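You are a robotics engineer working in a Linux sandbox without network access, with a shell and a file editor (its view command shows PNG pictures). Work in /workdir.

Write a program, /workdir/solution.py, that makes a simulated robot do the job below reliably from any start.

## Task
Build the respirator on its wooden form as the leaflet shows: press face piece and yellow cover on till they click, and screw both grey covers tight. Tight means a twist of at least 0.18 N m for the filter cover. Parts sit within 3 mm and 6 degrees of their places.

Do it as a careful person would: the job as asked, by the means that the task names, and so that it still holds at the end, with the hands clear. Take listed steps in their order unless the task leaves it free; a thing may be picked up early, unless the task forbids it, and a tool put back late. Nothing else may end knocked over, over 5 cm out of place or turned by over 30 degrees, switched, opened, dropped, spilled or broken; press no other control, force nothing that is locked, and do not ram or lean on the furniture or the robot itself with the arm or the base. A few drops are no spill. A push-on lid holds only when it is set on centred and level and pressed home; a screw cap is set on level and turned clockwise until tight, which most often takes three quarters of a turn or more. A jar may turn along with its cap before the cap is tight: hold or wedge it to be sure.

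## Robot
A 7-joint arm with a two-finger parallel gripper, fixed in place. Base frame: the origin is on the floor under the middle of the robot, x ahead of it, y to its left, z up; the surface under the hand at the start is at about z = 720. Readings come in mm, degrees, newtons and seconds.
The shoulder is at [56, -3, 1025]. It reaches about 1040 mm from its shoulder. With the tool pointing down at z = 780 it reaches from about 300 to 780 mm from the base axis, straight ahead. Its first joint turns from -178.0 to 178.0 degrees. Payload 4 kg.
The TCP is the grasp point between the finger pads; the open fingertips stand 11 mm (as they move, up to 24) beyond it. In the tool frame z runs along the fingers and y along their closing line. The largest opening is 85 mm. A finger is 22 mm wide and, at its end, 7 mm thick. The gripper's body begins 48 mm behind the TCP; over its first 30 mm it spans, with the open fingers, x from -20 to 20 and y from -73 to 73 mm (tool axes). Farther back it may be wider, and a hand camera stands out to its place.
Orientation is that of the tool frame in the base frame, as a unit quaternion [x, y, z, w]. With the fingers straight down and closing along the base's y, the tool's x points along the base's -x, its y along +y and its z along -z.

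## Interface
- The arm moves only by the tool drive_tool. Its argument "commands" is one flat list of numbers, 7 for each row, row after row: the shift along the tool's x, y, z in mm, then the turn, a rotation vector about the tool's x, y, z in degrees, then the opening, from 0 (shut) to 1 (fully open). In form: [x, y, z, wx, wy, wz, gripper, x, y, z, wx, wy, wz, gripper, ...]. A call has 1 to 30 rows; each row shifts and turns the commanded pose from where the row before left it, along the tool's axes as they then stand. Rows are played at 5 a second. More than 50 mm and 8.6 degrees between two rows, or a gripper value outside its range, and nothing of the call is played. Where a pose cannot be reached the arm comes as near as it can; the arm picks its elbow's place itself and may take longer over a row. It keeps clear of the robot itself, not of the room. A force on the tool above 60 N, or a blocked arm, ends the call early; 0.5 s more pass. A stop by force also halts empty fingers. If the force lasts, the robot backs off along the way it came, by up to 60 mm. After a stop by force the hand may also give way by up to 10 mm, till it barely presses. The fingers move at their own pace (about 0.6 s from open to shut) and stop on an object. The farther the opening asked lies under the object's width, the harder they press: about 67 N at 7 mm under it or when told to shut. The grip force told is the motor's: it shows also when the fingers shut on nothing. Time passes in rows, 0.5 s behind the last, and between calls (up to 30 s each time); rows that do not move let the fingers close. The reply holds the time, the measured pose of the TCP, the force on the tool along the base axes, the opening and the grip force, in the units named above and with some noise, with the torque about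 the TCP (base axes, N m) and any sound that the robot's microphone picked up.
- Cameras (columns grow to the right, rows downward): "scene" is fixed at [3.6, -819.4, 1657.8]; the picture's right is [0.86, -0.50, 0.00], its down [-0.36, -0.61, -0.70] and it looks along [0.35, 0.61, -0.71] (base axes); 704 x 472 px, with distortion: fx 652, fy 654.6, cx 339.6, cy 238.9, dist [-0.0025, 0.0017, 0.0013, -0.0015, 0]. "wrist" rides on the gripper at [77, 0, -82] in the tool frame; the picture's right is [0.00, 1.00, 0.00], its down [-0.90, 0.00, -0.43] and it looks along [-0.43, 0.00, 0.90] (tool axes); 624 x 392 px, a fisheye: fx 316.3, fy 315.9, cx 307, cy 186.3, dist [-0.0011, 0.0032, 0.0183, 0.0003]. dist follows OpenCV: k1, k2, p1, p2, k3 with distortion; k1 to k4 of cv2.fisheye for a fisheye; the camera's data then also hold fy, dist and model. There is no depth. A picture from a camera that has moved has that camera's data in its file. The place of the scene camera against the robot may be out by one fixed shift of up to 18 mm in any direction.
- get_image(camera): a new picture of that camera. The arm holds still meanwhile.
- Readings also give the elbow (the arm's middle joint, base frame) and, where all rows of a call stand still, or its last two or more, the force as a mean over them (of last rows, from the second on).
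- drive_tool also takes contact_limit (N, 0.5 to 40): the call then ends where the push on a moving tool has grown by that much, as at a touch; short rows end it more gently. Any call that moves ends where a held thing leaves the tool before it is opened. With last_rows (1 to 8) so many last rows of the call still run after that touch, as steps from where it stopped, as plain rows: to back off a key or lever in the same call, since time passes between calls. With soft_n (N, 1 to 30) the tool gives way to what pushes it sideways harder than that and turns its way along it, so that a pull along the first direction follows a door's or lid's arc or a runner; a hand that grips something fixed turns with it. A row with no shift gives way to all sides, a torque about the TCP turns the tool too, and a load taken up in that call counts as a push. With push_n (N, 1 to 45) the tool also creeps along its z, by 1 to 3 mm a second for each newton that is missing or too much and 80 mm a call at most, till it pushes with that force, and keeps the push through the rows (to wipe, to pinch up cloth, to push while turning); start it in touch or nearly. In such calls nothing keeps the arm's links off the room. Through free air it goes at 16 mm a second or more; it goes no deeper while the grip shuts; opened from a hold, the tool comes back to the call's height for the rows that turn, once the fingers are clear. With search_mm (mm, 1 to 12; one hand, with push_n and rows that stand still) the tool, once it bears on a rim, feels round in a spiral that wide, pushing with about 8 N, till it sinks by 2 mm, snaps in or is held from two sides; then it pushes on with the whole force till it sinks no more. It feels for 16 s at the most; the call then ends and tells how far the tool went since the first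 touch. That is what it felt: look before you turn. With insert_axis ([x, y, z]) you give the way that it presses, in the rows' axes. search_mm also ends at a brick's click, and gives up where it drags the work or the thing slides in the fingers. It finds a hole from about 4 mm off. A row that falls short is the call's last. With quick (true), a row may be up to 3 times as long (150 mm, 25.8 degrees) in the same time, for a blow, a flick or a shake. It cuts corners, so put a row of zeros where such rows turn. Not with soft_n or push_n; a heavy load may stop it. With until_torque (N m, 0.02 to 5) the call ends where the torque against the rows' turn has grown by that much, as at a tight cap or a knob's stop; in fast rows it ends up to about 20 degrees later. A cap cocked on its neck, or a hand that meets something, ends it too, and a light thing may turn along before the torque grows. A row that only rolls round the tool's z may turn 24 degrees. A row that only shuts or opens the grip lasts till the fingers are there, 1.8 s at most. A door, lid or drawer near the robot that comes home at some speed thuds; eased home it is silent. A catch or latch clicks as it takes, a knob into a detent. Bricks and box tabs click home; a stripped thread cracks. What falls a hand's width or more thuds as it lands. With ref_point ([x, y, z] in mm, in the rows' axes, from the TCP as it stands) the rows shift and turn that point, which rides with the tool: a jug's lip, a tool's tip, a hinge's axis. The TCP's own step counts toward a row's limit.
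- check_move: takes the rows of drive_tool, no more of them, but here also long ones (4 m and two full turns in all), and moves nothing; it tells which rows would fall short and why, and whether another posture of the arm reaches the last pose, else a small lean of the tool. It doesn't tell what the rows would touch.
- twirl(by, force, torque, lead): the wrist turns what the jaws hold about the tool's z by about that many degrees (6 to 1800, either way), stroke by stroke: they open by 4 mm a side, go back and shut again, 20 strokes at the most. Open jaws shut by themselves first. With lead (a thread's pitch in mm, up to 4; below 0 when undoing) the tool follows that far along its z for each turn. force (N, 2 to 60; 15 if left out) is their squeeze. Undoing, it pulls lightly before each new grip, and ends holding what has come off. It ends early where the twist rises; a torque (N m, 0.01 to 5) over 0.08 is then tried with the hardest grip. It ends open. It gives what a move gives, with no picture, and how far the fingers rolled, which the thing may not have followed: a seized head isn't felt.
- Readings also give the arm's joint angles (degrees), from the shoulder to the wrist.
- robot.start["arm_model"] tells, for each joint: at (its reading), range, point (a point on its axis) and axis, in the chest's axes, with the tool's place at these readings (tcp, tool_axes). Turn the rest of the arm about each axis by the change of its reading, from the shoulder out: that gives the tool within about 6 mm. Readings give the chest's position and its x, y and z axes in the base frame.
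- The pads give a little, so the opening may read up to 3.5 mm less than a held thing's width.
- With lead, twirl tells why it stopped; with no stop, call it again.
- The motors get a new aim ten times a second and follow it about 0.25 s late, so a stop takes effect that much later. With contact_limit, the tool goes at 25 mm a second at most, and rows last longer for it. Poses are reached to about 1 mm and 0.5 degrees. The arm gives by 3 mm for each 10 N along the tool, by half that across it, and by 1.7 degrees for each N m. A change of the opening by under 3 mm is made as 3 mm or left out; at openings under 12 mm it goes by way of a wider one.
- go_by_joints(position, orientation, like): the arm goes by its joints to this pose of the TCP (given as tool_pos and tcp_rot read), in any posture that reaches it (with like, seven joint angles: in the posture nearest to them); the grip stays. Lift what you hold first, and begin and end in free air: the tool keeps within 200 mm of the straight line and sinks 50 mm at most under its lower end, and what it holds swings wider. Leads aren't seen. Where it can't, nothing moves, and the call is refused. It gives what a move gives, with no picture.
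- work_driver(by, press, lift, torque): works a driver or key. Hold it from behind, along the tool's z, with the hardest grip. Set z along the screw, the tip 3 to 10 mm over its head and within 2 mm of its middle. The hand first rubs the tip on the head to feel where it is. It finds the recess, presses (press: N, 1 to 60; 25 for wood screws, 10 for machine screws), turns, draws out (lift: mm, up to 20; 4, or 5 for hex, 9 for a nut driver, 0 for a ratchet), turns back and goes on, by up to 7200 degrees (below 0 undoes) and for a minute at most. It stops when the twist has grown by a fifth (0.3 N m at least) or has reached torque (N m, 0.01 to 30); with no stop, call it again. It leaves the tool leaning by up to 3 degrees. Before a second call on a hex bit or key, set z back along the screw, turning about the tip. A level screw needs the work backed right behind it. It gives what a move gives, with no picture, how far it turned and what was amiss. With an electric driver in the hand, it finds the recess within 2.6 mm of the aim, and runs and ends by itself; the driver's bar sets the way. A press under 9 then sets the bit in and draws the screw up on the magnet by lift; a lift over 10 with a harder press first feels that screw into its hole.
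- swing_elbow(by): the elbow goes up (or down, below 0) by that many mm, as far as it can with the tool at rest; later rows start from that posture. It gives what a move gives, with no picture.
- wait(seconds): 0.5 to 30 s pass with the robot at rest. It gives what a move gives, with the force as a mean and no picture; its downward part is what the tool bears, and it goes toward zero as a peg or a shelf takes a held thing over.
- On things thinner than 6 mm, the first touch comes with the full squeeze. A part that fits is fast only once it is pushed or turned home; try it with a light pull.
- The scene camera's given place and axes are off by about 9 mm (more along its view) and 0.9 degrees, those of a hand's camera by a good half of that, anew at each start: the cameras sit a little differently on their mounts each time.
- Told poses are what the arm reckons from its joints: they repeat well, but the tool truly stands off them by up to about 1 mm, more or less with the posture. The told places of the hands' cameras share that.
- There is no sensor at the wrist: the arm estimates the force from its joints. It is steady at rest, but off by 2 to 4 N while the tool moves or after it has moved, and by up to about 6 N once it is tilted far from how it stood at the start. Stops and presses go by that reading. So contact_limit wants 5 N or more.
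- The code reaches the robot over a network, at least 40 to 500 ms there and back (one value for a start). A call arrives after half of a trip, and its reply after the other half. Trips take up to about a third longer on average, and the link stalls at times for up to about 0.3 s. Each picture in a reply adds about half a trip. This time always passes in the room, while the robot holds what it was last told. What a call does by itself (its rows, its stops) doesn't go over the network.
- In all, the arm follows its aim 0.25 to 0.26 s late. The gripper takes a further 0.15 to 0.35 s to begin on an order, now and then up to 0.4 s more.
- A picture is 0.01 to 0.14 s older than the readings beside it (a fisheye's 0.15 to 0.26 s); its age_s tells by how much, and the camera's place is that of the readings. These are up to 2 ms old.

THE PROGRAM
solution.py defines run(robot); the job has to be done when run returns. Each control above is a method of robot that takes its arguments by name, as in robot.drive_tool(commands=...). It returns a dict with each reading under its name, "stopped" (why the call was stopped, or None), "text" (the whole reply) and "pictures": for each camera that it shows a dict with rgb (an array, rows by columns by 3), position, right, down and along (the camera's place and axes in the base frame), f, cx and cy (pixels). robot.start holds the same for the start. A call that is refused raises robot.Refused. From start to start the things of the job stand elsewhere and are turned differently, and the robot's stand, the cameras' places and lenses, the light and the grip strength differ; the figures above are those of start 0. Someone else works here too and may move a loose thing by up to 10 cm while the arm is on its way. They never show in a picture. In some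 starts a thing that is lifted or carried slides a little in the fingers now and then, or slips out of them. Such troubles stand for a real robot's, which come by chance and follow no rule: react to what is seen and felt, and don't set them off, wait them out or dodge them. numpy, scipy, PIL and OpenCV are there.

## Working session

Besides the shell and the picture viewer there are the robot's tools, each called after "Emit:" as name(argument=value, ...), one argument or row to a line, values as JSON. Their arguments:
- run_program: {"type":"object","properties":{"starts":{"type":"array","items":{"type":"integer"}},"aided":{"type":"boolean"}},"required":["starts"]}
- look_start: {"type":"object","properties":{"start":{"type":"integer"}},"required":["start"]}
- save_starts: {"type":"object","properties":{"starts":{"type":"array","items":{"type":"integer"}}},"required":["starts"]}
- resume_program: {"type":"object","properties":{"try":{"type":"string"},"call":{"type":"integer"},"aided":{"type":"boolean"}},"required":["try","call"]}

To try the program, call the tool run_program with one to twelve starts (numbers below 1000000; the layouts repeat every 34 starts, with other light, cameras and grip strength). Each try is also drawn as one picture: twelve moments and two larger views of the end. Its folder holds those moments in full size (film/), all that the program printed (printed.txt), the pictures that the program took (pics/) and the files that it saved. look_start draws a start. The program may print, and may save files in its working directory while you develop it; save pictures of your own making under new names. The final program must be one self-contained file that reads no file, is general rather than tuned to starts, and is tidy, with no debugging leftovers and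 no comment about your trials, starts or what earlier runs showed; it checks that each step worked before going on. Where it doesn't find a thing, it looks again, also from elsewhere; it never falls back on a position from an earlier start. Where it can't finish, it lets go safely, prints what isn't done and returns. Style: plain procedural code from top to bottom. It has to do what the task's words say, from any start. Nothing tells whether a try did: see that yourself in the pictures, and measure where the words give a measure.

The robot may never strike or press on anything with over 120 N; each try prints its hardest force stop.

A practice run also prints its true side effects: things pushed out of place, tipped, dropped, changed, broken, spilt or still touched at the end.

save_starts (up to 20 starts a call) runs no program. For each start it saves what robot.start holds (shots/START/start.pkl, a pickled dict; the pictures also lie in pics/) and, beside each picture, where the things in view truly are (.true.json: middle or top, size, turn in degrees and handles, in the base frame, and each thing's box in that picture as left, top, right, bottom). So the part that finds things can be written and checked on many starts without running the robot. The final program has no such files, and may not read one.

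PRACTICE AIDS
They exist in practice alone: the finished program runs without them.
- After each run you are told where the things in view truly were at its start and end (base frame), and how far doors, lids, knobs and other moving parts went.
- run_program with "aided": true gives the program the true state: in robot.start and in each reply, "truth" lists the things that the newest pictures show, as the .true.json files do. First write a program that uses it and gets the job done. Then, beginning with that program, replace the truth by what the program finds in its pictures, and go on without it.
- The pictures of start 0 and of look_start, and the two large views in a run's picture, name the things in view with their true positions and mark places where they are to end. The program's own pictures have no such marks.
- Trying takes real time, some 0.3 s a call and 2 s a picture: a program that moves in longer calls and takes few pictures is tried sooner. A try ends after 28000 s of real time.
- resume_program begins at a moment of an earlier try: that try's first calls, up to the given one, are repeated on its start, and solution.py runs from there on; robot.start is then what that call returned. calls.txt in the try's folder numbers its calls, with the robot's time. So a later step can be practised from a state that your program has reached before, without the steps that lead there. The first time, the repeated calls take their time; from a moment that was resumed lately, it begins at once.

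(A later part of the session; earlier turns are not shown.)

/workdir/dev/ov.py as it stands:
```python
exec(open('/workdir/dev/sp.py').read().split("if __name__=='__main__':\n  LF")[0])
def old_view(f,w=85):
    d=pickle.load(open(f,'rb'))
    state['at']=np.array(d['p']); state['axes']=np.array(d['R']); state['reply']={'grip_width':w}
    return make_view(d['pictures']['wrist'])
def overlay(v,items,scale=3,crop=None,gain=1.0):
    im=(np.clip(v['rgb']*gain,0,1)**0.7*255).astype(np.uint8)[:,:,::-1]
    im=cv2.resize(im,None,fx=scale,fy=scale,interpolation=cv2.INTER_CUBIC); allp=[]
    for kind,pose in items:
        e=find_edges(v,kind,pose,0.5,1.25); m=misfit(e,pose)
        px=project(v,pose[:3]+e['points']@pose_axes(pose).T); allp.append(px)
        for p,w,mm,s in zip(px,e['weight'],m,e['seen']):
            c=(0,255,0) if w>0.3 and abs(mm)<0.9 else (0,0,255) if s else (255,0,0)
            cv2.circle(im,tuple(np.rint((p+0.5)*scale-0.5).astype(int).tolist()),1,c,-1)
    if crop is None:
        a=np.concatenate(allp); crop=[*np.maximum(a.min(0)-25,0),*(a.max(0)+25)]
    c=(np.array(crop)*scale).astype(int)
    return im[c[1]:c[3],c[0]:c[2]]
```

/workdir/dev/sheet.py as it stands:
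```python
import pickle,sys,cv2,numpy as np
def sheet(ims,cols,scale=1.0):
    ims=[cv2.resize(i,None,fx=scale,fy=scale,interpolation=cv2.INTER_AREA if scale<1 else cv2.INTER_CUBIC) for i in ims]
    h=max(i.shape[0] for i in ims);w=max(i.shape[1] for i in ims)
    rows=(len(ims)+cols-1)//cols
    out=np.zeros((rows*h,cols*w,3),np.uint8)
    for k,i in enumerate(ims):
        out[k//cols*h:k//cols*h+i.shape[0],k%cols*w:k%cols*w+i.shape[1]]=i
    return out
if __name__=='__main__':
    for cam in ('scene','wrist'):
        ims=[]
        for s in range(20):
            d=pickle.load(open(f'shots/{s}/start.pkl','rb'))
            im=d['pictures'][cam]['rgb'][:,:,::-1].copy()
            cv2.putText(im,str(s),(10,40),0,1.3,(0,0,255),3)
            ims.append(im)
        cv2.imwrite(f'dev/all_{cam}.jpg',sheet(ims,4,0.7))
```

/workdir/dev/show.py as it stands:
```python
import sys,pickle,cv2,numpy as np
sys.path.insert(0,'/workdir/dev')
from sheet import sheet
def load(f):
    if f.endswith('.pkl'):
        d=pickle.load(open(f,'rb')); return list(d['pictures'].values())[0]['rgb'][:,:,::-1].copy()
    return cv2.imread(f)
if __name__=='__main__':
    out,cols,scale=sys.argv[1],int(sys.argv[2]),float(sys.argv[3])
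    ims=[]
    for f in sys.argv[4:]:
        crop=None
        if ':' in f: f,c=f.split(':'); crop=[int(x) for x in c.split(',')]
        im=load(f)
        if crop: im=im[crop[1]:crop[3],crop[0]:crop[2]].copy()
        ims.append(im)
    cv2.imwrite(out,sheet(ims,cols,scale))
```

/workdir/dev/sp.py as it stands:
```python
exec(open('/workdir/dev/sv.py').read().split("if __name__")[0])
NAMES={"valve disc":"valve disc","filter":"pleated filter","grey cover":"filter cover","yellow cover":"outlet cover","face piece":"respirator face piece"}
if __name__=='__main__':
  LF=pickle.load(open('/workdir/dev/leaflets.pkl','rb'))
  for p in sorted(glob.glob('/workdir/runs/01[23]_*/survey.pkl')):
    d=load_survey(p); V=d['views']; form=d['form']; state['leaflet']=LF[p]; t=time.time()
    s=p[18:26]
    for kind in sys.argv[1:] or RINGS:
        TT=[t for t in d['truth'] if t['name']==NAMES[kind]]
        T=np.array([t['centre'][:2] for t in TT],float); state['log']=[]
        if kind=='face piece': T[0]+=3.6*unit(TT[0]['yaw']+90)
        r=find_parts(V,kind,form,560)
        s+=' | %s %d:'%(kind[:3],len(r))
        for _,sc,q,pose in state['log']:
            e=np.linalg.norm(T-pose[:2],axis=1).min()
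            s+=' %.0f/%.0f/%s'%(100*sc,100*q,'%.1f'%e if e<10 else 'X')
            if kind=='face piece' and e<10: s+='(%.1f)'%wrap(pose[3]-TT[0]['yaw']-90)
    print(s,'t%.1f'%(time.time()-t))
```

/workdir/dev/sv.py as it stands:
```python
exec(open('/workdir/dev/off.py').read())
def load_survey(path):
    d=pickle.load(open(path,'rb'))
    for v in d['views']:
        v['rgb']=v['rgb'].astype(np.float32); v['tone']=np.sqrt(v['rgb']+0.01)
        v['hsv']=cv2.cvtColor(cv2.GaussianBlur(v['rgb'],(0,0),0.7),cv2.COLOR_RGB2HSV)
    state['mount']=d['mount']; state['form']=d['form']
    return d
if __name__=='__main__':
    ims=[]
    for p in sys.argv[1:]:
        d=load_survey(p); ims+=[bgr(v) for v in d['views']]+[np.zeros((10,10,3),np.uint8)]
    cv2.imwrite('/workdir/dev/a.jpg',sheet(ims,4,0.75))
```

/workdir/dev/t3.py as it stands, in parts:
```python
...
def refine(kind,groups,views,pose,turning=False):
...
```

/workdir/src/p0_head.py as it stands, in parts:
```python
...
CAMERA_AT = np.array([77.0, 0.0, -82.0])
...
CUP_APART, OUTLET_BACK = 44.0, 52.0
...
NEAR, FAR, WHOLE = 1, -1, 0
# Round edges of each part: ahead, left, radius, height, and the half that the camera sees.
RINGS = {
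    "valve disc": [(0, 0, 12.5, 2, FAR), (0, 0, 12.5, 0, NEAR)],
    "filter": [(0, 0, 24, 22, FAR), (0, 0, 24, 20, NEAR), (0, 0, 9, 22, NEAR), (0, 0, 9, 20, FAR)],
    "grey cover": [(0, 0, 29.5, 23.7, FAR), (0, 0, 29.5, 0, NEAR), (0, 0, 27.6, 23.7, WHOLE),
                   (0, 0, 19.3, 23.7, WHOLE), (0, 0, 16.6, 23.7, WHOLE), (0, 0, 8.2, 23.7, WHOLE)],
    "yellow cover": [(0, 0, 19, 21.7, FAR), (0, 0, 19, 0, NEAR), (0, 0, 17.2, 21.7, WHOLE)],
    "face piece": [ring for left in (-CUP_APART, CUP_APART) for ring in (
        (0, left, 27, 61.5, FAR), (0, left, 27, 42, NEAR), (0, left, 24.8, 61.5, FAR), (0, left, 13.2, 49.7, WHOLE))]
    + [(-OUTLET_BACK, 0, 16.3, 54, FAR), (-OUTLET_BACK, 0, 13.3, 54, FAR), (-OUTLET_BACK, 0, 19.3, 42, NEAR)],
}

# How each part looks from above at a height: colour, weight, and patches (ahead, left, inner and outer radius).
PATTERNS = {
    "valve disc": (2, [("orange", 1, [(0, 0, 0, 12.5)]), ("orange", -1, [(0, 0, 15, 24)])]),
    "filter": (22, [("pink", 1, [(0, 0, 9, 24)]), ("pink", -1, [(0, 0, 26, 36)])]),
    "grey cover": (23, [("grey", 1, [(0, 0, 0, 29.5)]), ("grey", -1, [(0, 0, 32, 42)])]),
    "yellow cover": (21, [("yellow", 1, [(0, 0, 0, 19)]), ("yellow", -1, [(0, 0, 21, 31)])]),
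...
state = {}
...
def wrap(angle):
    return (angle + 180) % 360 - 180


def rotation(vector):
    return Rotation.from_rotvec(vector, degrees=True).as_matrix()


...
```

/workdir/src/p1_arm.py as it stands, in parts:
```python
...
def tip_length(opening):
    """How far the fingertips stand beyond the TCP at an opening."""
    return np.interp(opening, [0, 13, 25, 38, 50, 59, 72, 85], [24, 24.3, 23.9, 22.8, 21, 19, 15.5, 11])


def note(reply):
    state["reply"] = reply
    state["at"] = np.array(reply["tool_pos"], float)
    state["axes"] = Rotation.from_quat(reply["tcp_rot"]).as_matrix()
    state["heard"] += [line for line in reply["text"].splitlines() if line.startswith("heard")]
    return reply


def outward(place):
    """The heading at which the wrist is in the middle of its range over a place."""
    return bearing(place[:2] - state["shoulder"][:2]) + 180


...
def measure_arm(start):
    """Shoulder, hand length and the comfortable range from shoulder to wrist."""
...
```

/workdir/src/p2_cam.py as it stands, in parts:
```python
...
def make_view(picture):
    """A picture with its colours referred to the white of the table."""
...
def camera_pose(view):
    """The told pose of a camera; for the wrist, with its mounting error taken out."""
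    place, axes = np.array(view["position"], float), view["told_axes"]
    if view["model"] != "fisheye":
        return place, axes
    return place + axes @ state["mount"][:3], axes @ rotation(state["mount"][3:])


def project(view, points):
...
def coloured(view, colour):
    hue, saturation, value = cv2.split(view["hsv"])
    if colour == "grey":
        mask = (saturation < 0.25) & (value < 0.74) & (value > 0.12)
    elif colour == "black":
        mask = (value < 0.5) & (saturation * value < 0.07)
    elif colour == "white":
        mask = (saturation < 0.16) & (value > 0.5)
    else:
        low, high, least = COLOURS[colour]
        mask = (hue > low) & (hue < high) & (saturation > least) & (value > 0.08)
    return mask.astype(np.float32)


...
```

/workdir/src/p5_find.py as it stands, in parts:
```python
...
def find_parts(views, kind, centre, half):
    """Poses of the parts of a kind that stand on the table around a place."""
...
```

```bash
cd /workdir && python3 - <<'E'
s=open('src/p0_head.py').read()
a=s.index('RINGS = {'); b=s.index('# How each part looks')
s=s[:a]+'''RINGS = {
    "valve disc": [(0, 0, 12.5, 1.8, FAR), (0, 0, 12.5, 0.1, NEAR)],
    "filter": [(0, 0, 24, 21.8, FAR), (0, 0, 23.9, 19.2, NEAR), (0, 0, 24, 0.6, NEAR), (0, 0, 9, 22, WHOLE)],
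    "grey cover": [(0, 0, 29.5, 23.7, FAR), (0, 0, 29.5, 0, NEAR), (0, 0, 27.6, 23.7, WHOLE),
                   (0, 0, 19.3, 23.7, WHOLE), (0, 0, 16.6, 23.7, WHOLE), (0, 0, 8.2, 23.7, WHOLE)],
    "yellow cover": [(0, 0, 19.1, 21, FAR), (0, 0, 19.1, 1, NEAR), (0, 0, 17, 21.8, WHOLE)],
    "cup": [(0, 0, 27, 61.3, FAR), (0, 0, 26.8, 42.3, NEAR), (0, 0, 24.7, 61.3, FAR),
            (0, 0, 24.6, 50.7, FAR), (0, 0, 12.9, 47, FAR), (0, 0, 13.9, 50.2, NEAR)],
    "outlet": [(0, 0, 16.3, 53.8, FAR), (0, 0, 13, 47, FAR), (0, 0, 14, 54.6, NEAR),
               (0, 0, 16.5, 46.8, NEAR), (0, 0, 19.3, 43.2, NEAR)],
}
SOCKETS = [("cup", 0, CUP_APART), ("cup", 0, -CUP_APART), ("outlet", -OUTLET_BACK, 0)]
RINGS["face piece"] = [(ahead, left, *ring[2:]) for kind, ahead, left in SOCKETS for ring in RINGS[kind]]

'''+s[b:]
open('src/p0_head.py','w').write(s)
s=open('src/p2_cam.py').read()
s=s.replace('''    place, axes = np.array(view["position"], float), view["told_axes"]
    if view["model"] != "fisheye":
        return place, axes
    return place + axes @ state["mount"][:3], axes @ rotation(state["mount"][3:])''','''    axes = view["told_axes"]
    if view["model"] != "fisheye":
        return np.array(view["position"], float), axes
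    place = view["hand"][0] + view["hand"][1] @ CAMERA_AT
    return place + axes @ state["mount"][:3], axes @ rotation(state["mount"][3:])''')
open('src/p2_cam.py','w').write(s)
E
cat > dev/t4.py <<'E'
exec(open('/workdir/dev/t3.py').read().split("if __name__")[0])
state['mount'][2]+=0.9
views=[old_view(f) for f in sorted(glob.glob('runs/005_start9/cover?.pkl'))][1:]
kind='grey cover';p=find_parts(views,kind,views[0]['hand'][0],180); print(kind,p)
refine(kind,[([(0,0)],r,h,s) for _,_,r,h,s in RINGS['grey cover'][:2]]+[([(0,0)],r,23.7,s) for r in(27.6,19.3,16.6,8.2) for s in (NEAR,FAR)],views,p[0])
E
python3 dev/t4.py; python3 dev/show.py dev/a.jpg 3 1 runs/008_start9/f1.pkl runs/008_start9/f2.pkl runs/009_start9/v0_l.pkl runs/009_start9/v0_o.pkl runs/009_start9/v0_u.pkl runs/009_start9/v2_o.pkl runs/010_start9/p0_o.pkl runs/010_start9/c0_o.pkl runs/011_start9/c1_o.pkl
```

```text
grey cover []Traceback (most recent call last):
  File "/workdir/dev/t4.py", line 5, in <module>
    refine(kind,[([(0,0)],r,h,s) for _,_,r,h,s in RINGS['grey cover'][:2]]+[([(0,0)],r,23.7,s) for r in(27.6,19.3,16.6,8.2) for s in (NEAR,FAR)],views,p[0])
                                                                                                                                                       ~^^^
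IndexError: list index out of range
```

View /workdir/dev/a.jpg

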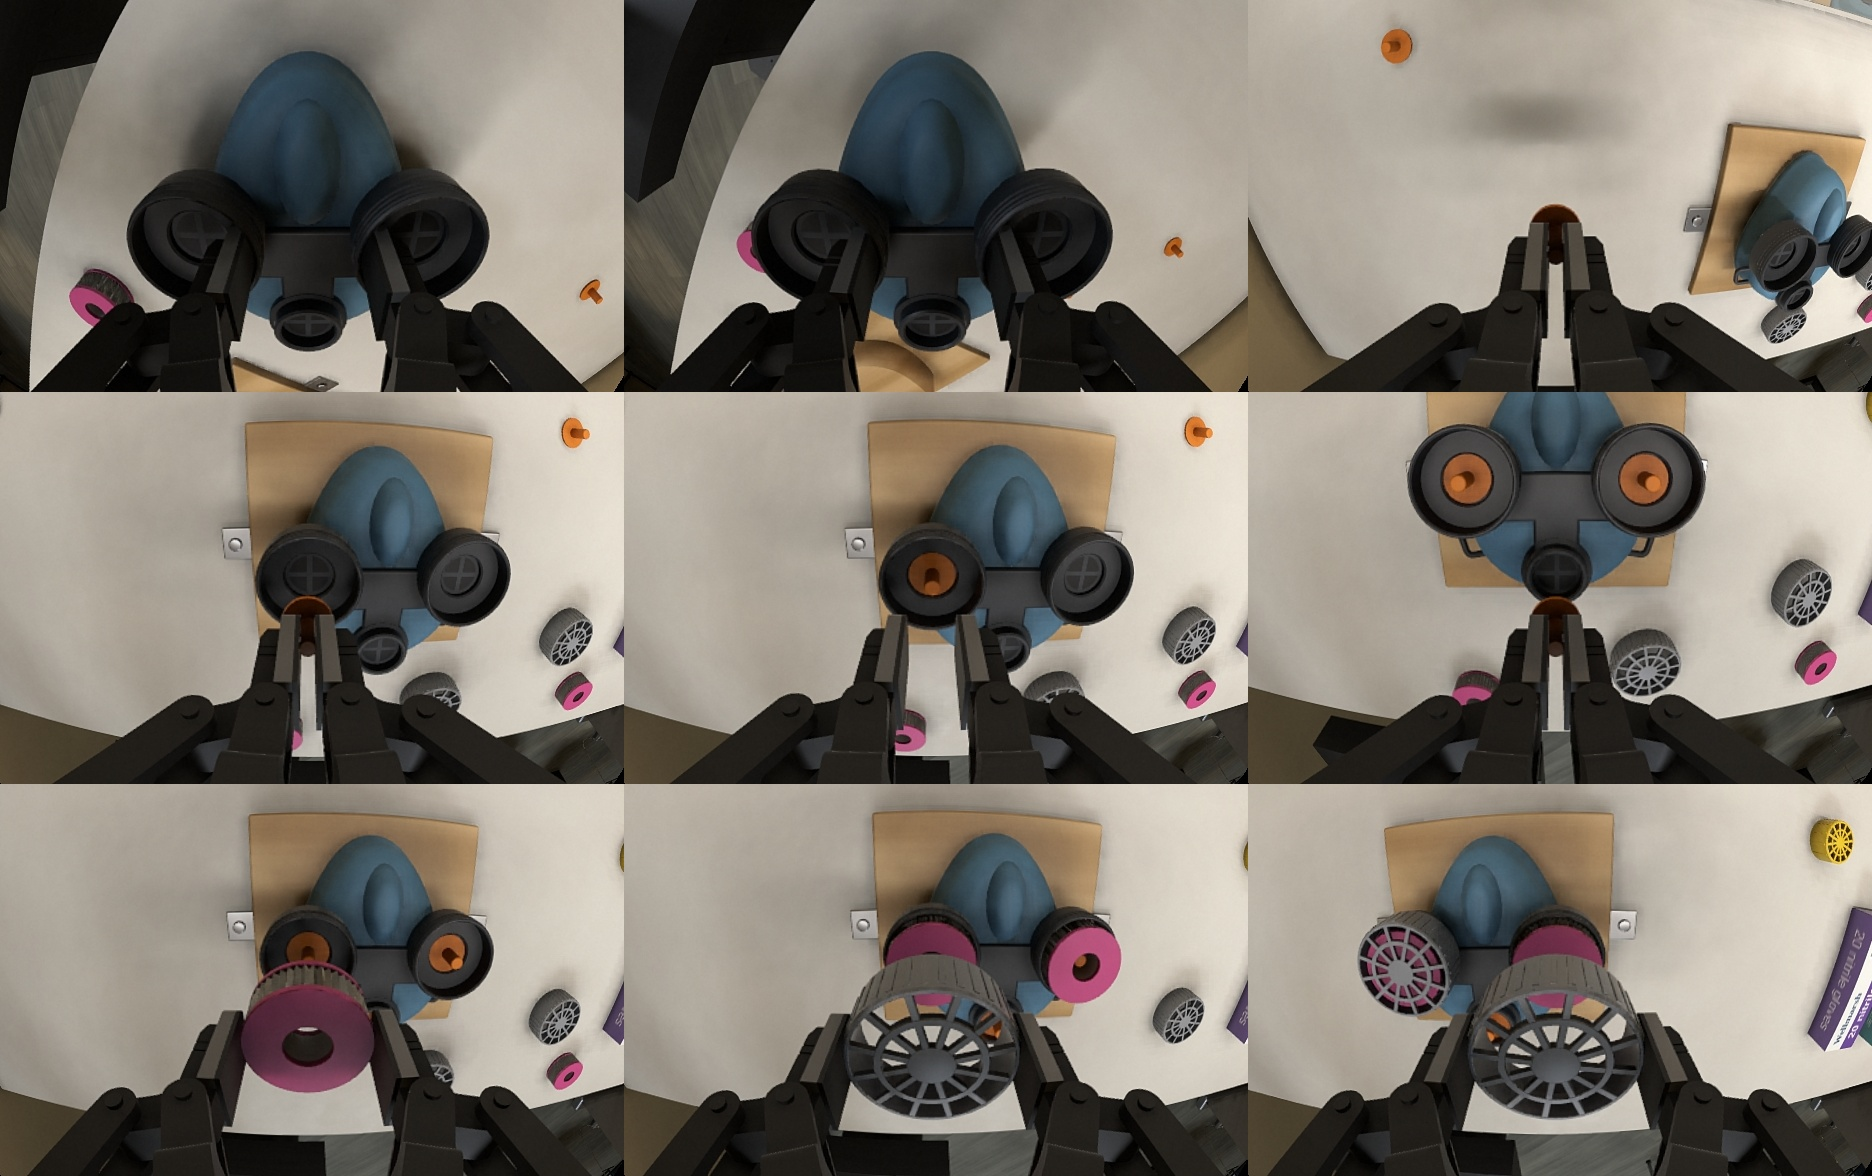

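```bash
cd /workdir && cat > dev/t4.py <<'E'
exec(open('/workdir/dev/t3.py').read().split("if __name__")[0])
state['mount'][2]+=0.9
views=[old_view(f) for f in sorted(glob.glob('runs/005_start9/cover?.pkl'))+['runs/010_start9/c0_a.pkl','runs/011_start9/c1_a.pkl']]
kind='grey cover'; ims=[]
for v in views:
    state['log']=[]; p=find_parts([v],kind,v['hand'][0],180); print(v['hand'][0],[(round(float(s),2),round(q,2),p[:2]) for _,s,q,p in state['log']])
    ims+=[bgr(v),np.dstack([coloured(v,'grey')*255]*3).astype(np.uint8)]
cv2.imwrite('dev/a.jpg',sheet(ims,4,0.5))
E
python3 dev/t4.py
```

```text
[ 350.6 -218.8  795.1] [(0.53, np.float64(0.21), array([ 338.08, -246.86])), (0.51, np.float64(0.28), array([ 361.46, -228.18])), (0.48, np.float64(0.26), array([ 316.47, -108.72]))]
[ 343.1 -226.7  793.2] [(0.65, np.float64(0.21), array([ 375.59, -226.33])), (0.5, np.float64(0.33), array([ 416.85, -354.72])), (0.5, np.float64(0.27), array([326.82, -99.81]))]
[ 351.3 -235.3  794.8] [(0.68, np.float64(0.42), array([ 409.11, -346.43])), (0.54, np.float64(0.85), array([ 417.97, -377.29])), (0.5, np.float64(0.22), array([ 362.38, -219.59]))]
[ 349.9 -247.2  791.3] [(0.64, np.float64(0.81), array([ 350.88, -225.76])), (0.62, np.float64(0.3), array([ 317.  , -124.43])), (0.61, np.float64(0.09), array([ 230.49, -292.94]))]
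[ 350.6 -225.5  860.5] [(0.6, np.float64(0.23), array([ 374.93, -226.14])), (0.59, np.float64(0.46), array([ 417.24, -363.6 ])), (0.48, np.float64(0.29), array([ 349.77, -236.53]))]
[ 417.7 -375.2  860.3] [(0.68, np.float64(0.82), array([ 417.41, -375.29])), (0.48, np.float64(0.1), array([ 253.06, -307.83])), (0.47, np.float64(0.11), array([ 252.03, -451.68]))]
```

View /workdir/dev/a.jpg

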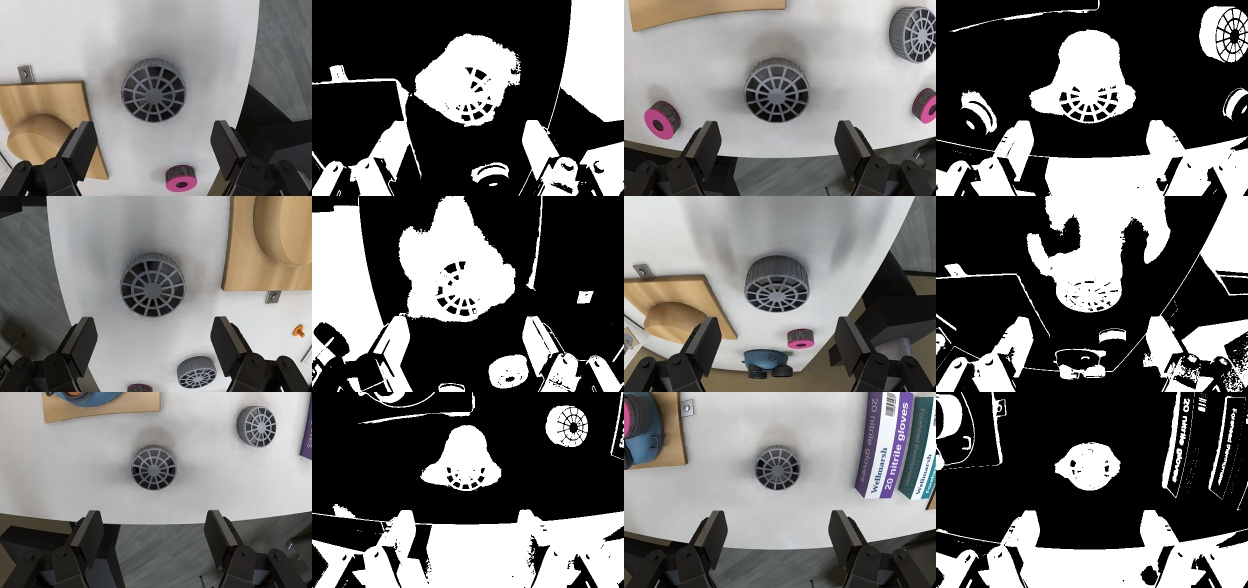

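```bash
cd /workdir && python3 - <<'E'
s=open('src/p2_cam.py').read()
s=s.replace('''    if colour == "grey":
        mask = (saturation < 0.25) & (value < 0.74) & (value > 0.12)''','''    if colour == "ribbed":
        window = cv2.getStructuringElement(cv2.MORPH_ELLIPSE, (9, 9))
        mask = (saturation * value < 0.1) & (value < 0.74) & (cv2.erode(value, window) < 0.68 * cv2.dilate(value, window))''')
open('src/p2_cam.py','w').write(s)
s=open('src/p0_head.py').read()
s=s.replace('[("grey", 1, [(0, 0, 0, 29.5)]), ("grey", -1, [(0, 0, 32, 42)])]','[("ribbed", 1, [(0, 0, 0, 29.5)]), ("ribbed", -1, [(0, 0, 33, 43)])]')
open('src/p0_head.py','w').write(s)
E
sed -i "s/coloured(v,'grey')/coloured(v,'ribbed')/" dev/t4.py; python3 dev/t4.py; python3 dev/sp.py "grey cover" filter "yellow cover" "face piece"
```

```text
[ 350.6 -218.8  795.1] [(0.85, np.float64(0.83), array([ 350.73, -225.8 ]))]
[ 343.1 -226.7  793.2] [(0.87, np.float64(0.82), array([ 350.85, -226.07])), (0.52, np.float64(0.86), array([ 417.71, -375.53]))]
[ 351.3 -235.3  794.8] [(0.86, np.float64(0.83), array([ 350.79, -226.7 ])), (0.85, np.float64(0.85), array([ 417.97, -377.29]))]
[ 349.9 -247.2  791.3] [(0.83, np.float64(0.81), array([ 350.88, -225.76])), (0.45, np.float64(0.29), array([ 316.96, -124.43]))]
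[ 350.6 -225.5  860.5] [(0.93, np.float64(0.85), array([ 350.35, -225.63])), (0.6, np.float64(0.88), array([ 417.09, -374.73]))]
[ 417.7 -375.2  860.3] [(0.91, np.float64(0.82), array([ 417.41, -375.29]))]
start1/s | gre 2: 80/83/3.5 78/87/3.3 60/21/X 48/19/X 42/36/X 42/29/X | fil 2: 94/98/3.3 89/91/2.6 | yel 1: 92/69/2.7 | fac 1: 93/66/2.7(-0.2) t2.3
start14/ | gre 2: 81/79/2.0 75/62/2.9 55/23/X 54/28/X 48/39/X 45/25/X 45/32/X | fil 2: 95/95/1.3 94/90/3.9 | yel 1: 90/68/1.8 | fac 1: 91/56/3.5(1.7) t2.2
start2/s | gre 2: 77/85/1.7 75/82/0.4 61/39/X 53/34/X 42/22/X | fil 2: 95/97/1.7 95/97/0.8 | yel 1: 89/65/0.9 | fac 1: 90/65/1.1(0.5) 44/19/X t1.9
start9/s | gre 2: 81/83/0.9 70/85/1.4 49/23/X 43/36/X 43/25/X 43/38/X | fil 2: 97/99/0.6 96/92/1.5 | yel 1: 88/74/2.0 | fac 1: 89/69/1.3(0.4) t1.8
start0/s | gre 2: 72/63/2.1 72/64/2.2 51/31/X 46/39/X 44/45/X 43/29/X 42/25/X 42/34/X | fil 2: 89/64/1.6 89/92/1.3 | yel 1: 85/73/1.7 | fac 1: 90/52/2.6(2.3) t1.9
start10/ | gre 2: 74/83/0.9 74/86/0.9 46/37/X 46/54/X 44/46/X | fil 2: 97/99/1.5 97/97/0.8 | yel 1: 90/71/0.8 | fac 1: 86/62/0.7(-0.8) t1.8
start11/ | gre 2: 79/80/0.8 75/86/0.1 56/39/X 52/31/X 51/45/X 42/40/X | fil 2: 95/93/1.9 95/93/1.2 | yel 1: 85/80/3.5 | fac 1: 92/70/1.6(-0.0) t1.9
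start13/ | gre 2: 82/80/1.4 79/81/1.6 46/29/X | fil 2: 98/91/0.4 96/99/2.9 | yel 1: 86/67/0.7 | fac 1: 88/68/1.4(-0.1) t1.7
start15/ | gre 2: 82/81/0.6 65/64/2.1 52/23/X 46/20/X | fil 2: 98/95/0.9 96/95/1.5 | yel 1: 88/67/0.4 | fac 1: 91/71/1.4(-0.6) t1.8
start16/ | gre 2: 72/83/1.3 71/81/1.1 53/30/X 45/26/X 43/39/X 43/21/X 42/29/X | fil 2: 95/97/0.7 93/81/1.2 | yel 1: 87/63/0.9 | fac 1: 90/63/1.1(0.1) t1.9
start18/ | gre 2: 76/79/1.3 71/69/0.9 57/36/X 47/30/X 45/30/X | fil 2: 95/98/0.2 93/92/0.5 | yel 1: 88/71/0.8 | fac 1: 88/70/0.4(-0.5) 42/22/X t1.9
start3/s | gre 2: 81/84/3.1 80/82/2.0 48/37/X 45/28/X | fil 2: 94/61/1.6 94/94/2.6 | yel 1: 84/73/2.0 | fac 1: 91/69/0.9(0.5) t1.8
start4/s | gre 2: 82/82/0.5 71/65/1.2 53/25/X 46/29/X 43/22/X | fil 2: 95/94/1.6 95/92/1.2 | yel 1: 88/69/1.7 | fac 1: 88/69/0.9(-0.1) t1.8
start7/s | gre 2: 83/79/0.3 78/85/0.1 52/24/X 50/24/X 48/42/X 45/31/X | fil 2: 96/97/0.4 95/92/1.7 | yel 1: 87/72/0.3 | fac 1: 90/66/1.3(0.2) t1.9
```

```bash
cd /workdir && cat > dev/t5.py <<'E'
exec(open('/workdir/dev/ov.py').read())
def hand_balls(opening):
    tip, inner = tip_length(opening), opening / 2
    balls = [(0, 0, z, 46) for z in (-120, -160, -200, -250, -300)] + [(77, 0, -92, 30), (-60, 0, -115, 32), (0,0,-75,26)]
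    for side in (-1, 1):
        balls += [(x, side * (inner + 3.5), tip - depth, 5) for x in (-7, 0, 7) for depth in (4, 14)]
        balls += [(0, side * (inner + 8), tip - 30, 14), (0, side * (inner + 12), tip - 52, 20), (0, side * (inner/2 + 32), -70, 22), (58, side * 25, -185, 28)]
    return np.array(balls)
ims=[]
for s in (8,17,0,13,3,16):
    d=pickle.load(open(f'shots/{s}/start.pkl','rb')); note(d); v=make_view(d['pictures']['scene'])
    im=cv2.resize((np.clip(v['rgb'],0,1)**0.6*255).astype(np.uint8)[:,:,::-1],None,fx=2,fy=2,interpolation=cv2.INTER_CUBIC)
    B=hand_balls(85); P=state['at']+B[:,:3]@state['axes'].T; px=project(v,P)*2; dist=(P-v['position'])@np.array(v['along'])
    for p,r in zip(px,B[:,3]*v['f']/dist*2): cv2.circle(im,tuple(p.astype(int).tolist()),int(r),(0,0,255),1)
    c=px.mean(0).astype(int); x0=np.clip(c[0]-250,0,1408-500); y0=np.clip(c[1]-350,0,944-560); ims.append(im[y0:y0+560,x0:x0+500])
cv2.imwrite('dev/a.jpg',sheet(ims,3,1))
E
python3 dev/t5.py
```

```text
(no output)
```

View /workdir/dev/a.jpg

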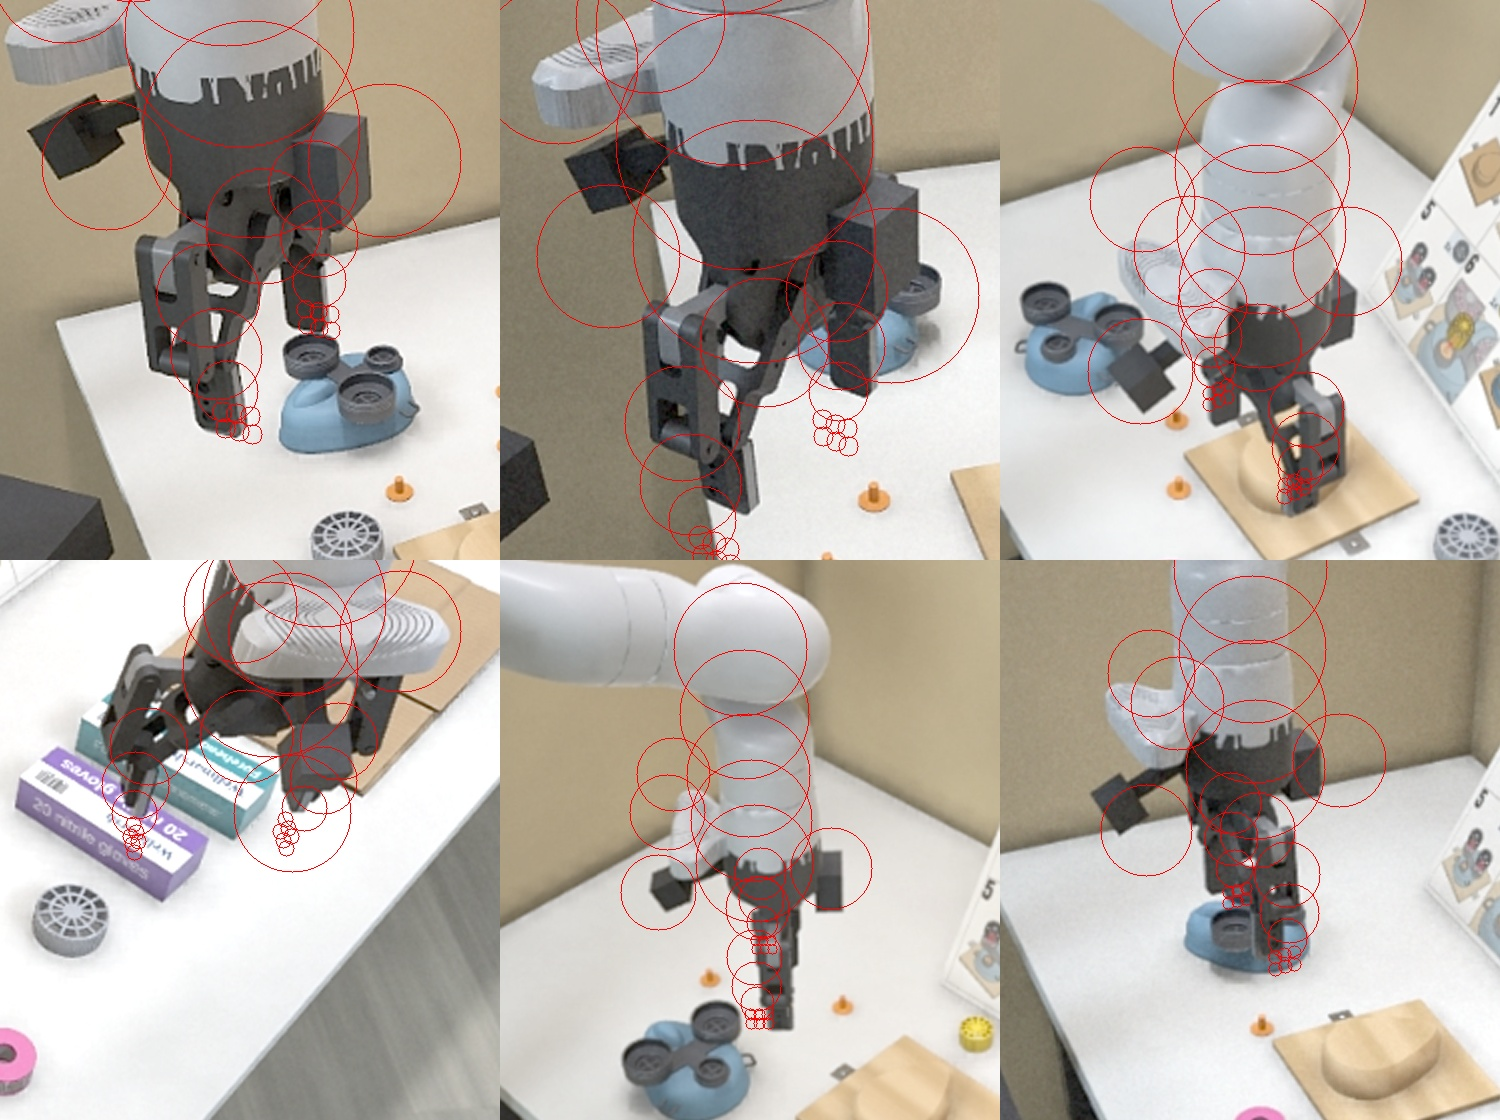

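```bash
cd /workdir && cat > dev/t6.py <<'E'
exec(open('/workdir/dev/ov.py').read())
for s in range(20):
    d=pickle.load(open(f'shots/{s}/start.pkl','rb')); note(d); measure_arm(d)
    if s==0: print(d['arm_model']['range'],state['span'],state['hand_length'])
    T=json.load(open(f'shots/{s}/pics/000_scene.true.json'))['things']
    f=[t for t in T if t['name']==NAMES['face piece']][0]; c=np.array(f['centre'],float)
    ds=sorted(int(np.linalg.norm(np.array(t['centre'][:2])-state['shoulder'][:2])) for t in T if t['name'] in NAMES.values())
    print(s,state['shoulder'],'face d %.0f turn %.0f'%(np.linalg.norm(c[:2]-state['shoulder'][:2]),wrap(f['yaw']+270-outward(c))),ds)
E
python3 dev/t6.py
```

```text
[[-175.0, 175.0], [-126.0, 126.0], [-175.0, 175.0], [2.0, 145.0], [-175.0, 175.0], [-117.0, 117.0], [-175.0, 175.0]] [np.float64(259.6018820343907), np.float64(716.7403553428579)] 309.50042003202515
0 [  59.9   -0.1 1024.9] face d 393 turn 9 [316, 344, 386, 392, 394, 527, 547, 593, 640]
1 [  60.1    0.1 1024.7] face d 529 turn 155 [429, 514, 529, 569, 571, 630, 671, 700, 715]
2 [  59.9   -0.2 1025.1] face d 566 turn 70 [485, 566, 569, 620, 655, 677, 693, 838]
3 [  60.1    0.1 1024.9] face d 412 turn 70 [345, 402, 412, 514, 558, 595, 604, 660, 692]
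4 [  60.    -0.3 1024.8] face d 455 turn 0 [358, 453, 454, 528, 621, 629, 651, 692, 696]
5 [  59.9   -0.1 1024.8] face d 535 turn -13 [427, 476, 535, 558, 641, 672, 708, 732, 745]
6 [  60.1    0.1 1024.8] face d 437 turn -118 [420, 437, 443, 526, 558, 580, 602, 703, 736]
7 [  60.1    0.  1024.9] face d 426 turn -11 [326, 391, 425, 534, 618, 639, 707, 721, 774]
8 [  60.     0.  1024.8] face d 482 turn -179 [402, 403, 468, 481, 524, 589, 632, 634, 668]
9 [  60.     0.1 1024.6] face d 329 turn 113 [260, 329, 369, 517, 518, 518, 618, 638, 698]
10 [  60.    -0.1 1024.7] face d 370 turn 77 [370, 409, 420, 493, 586, 641, 663, 674, 756]
11 [  59.9   -0.1 1024.9] face d 363 turn -18 [263, 358, 362, 447, 503, 579, 597, 601, 680]
12 [  60.    -0.2 1024.7] face d 497 turn -20 [355, 358, 370, 449, 497, 582, 595, 632, 649]
13 [  60.     0.  1024.8] face d 457 turn 11 [441, 457, 495, 613, 614, 663, 680, 689, 715]
14 [  60.     0.1 1024.7] face d 470 turn 135 [391, 424, 469, 514, 558, 610, 668, 727, 729]
15 [  59.9   -0.2 1024.8] face d 514 turn -22 [397, 398, 496, 514, 564, 612, 634, 647, 804]
16 [  60.     0.1 1024.9] face d 426 turn 134 [357, 368, 401, 426, 505, 547, 548, 613, 621]
17 [  60.     0.3 1024.8] face d 544 turn 41 [431, 451, 471, 530, 543, 589, 669, 702, 716]
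18 [  60.1    0.  1024.9] face d 356 turn -165 [355, 376, 484, 496, 567, 597, 623, 651, 732]
19 [  60.1    0.1 1024.8] face d 620 turn -131 [423, 470, 529, 619, 622, 652, 695, 740, 763]
```

```bash
cd /workdir && cat runs/010_start9/calls.txt | cut -c1-200 | sed -n 1,400p | tail -25; grep -n "twirl" -A8 runs/011_start9/solution.py | head -40; tail -30 runs/011_start9/printed.txt | cut -c1-400
```

```text
132 156.8 s drive_tool
133 158.4 s drive_tool
134 158.6 s get_image
135 159.7 s drive_tool
136 161.3 s drive_tool
137 163.0 s drive_tool
138 163.2 s get_image
139 165.8 s drive_tool
140 165.9 s get_image
141 168.4 s drive_tool
142 168.5 s get_image
143 169.4 s drive_tool
144 171.8 s drive_tool
145 175.6 s drive_tool
146 175.8 s get_image
147 175.9 s get_image
148 198.7 s twirl
149 198.9 s get_image
150 231.2 s twirl
151 231.3 s get_image
152 244.1 s twirl
153 244.2 s get_image
154 245.9 s drive_tool
155 246.0 s get_image
156 246.2 s get_image
62:    note(robot.twirl(by=660,force=25,torque=0.15,lead=3)); st('twirl'); truth('filter cover',s)
63-    S['cp']=S['p'].copy();S['cR']=S['R'].copy();S['g']=S['r']['grip_width']/85
64-    yaw=np.degrees(np.arctan2(-S['R'][1,0],-S['R'][0,0])); print(yaw,S['r']['joint angles'])
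65-    go([*s,784.5+h],down(yaw+60)); yaw+=60; go(w=0); st('g')
66-    for i in range(40):
67-        yaw-=3 if i<17 else 1.5; go(R=down(yaw)); r=S['r']
68-        print(round(yaw),round(np.degrees(np.arctan2(-S['R'][1,0],-S['R'][0,0])),1),r['ft_torque'][2],r['ft_force'][2],r.get('heard',''),end=' | ')
69-        if abs(r['ft_torque'][2])>0.6: break
70-    go(w=74); st('open'); truth('filter cover',s)
grip 262.5 [417.9, -375.0, 745.5] F [0.2, -2.2, 0.4] T [0.35, 0.1, 0.05] w 59.3 36.2 ['mean force: [0.12, -2.18, 0.37]']
791.1354838709678
twirl 321.5 [511.6, -193.0, 810.4] F [-2.2, -1.3, -2.0] T [0.08, -0.29, 0.03] w 73.2 0.1 ['mean force: [-2.15, -1.21, -1.23]', 'fingers rolled: 660.0', 'strokes: 5']
   truth filter cover [512.0, -194.0, 797.0] 21.0 0 [785.0, 808.0]
59.74621140890374 [-5.5, 42.6, 28.4, 96.0, -25.4, 48.2, -75.4]
g 325.7 [511.5, -192.8, 809.7] F [0.9, -2.0, -2.7] T [0.29, 0.2, 0.01] w 58.8 34.9 ['mean force: [0.78, -2.04, -2.56]']
117 116.7 0.06 -2.4  | 114 113.7 -0.06 -0.7  | 111 111.0 0.06 -0.9  | 108 107.7 -0.08 -2.6  | 105 104.7 0.0 -2.1  | 102 102.0 -0.08 -0.8  | 99 98.8 0.08 -0.5  | 96 95.8 -0.03 -0.7  | 93 93.0 -0.09 0.0  | 90 89.8 -0.04 0.9  | 87 87.1 0.05 1.6  | 84 84.0 -0.04 0.1  | 81 80.8 -0.04 0.2  | 78 77.9 0.13 -0.2  | 75 74.9 0.03 -1.1  | 72 71.7 0.12 -1.9  | 69 69.0 0.07 0.5  | 67 67.6 -0.02 -1.3  | 66 66.0 
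   truth filter cover [512.0, -194.0, 796.0] -48.0 0 [784.0, 808.0]
grip 362.8 [601.6, -440.1, 749.9] F [0.1, 0.9, -1.6] T [-0.22, 0.04, 0.03] w 37.9 36.0 ['mean force: [0.04, 0.84, -1.55]']
over 371.4 [459.7, -149.1, 819.7] F [-1.9, -1.9, -0.1] T [0.22, -0.29, -0.06] w 37.9 36.0 
788 787.7 [-2.1, -1.8, -0.6]  []
786 786.2 [-0.5, -1.3, 0.5]  []
784 783.8 [-1.1, -1.4, -0.2]  []
782 782.3 [1.1, -2.5, 0.5]  []
780 780.6 [-0.1, -3.7, 0.5]  []
778 780.5 [-1.3, -3.2, 4.3]  []
776 780.4 [-1.2, -3.6, 8.2]  []
774 780.4 [-2.9, -2.7, 12.5]  []
772 780.1 [-2.2, -2.2, 16.1]  []
770 780.0 [-4.3, -2.6, 20.5]  []
768 778.4 [-3.8, -0.7, 20.6] snap ['heard: snap']
   truth outlet cover [460.0, -150.0, 790.0] -135.0 0 [779.0, 801.0]
```

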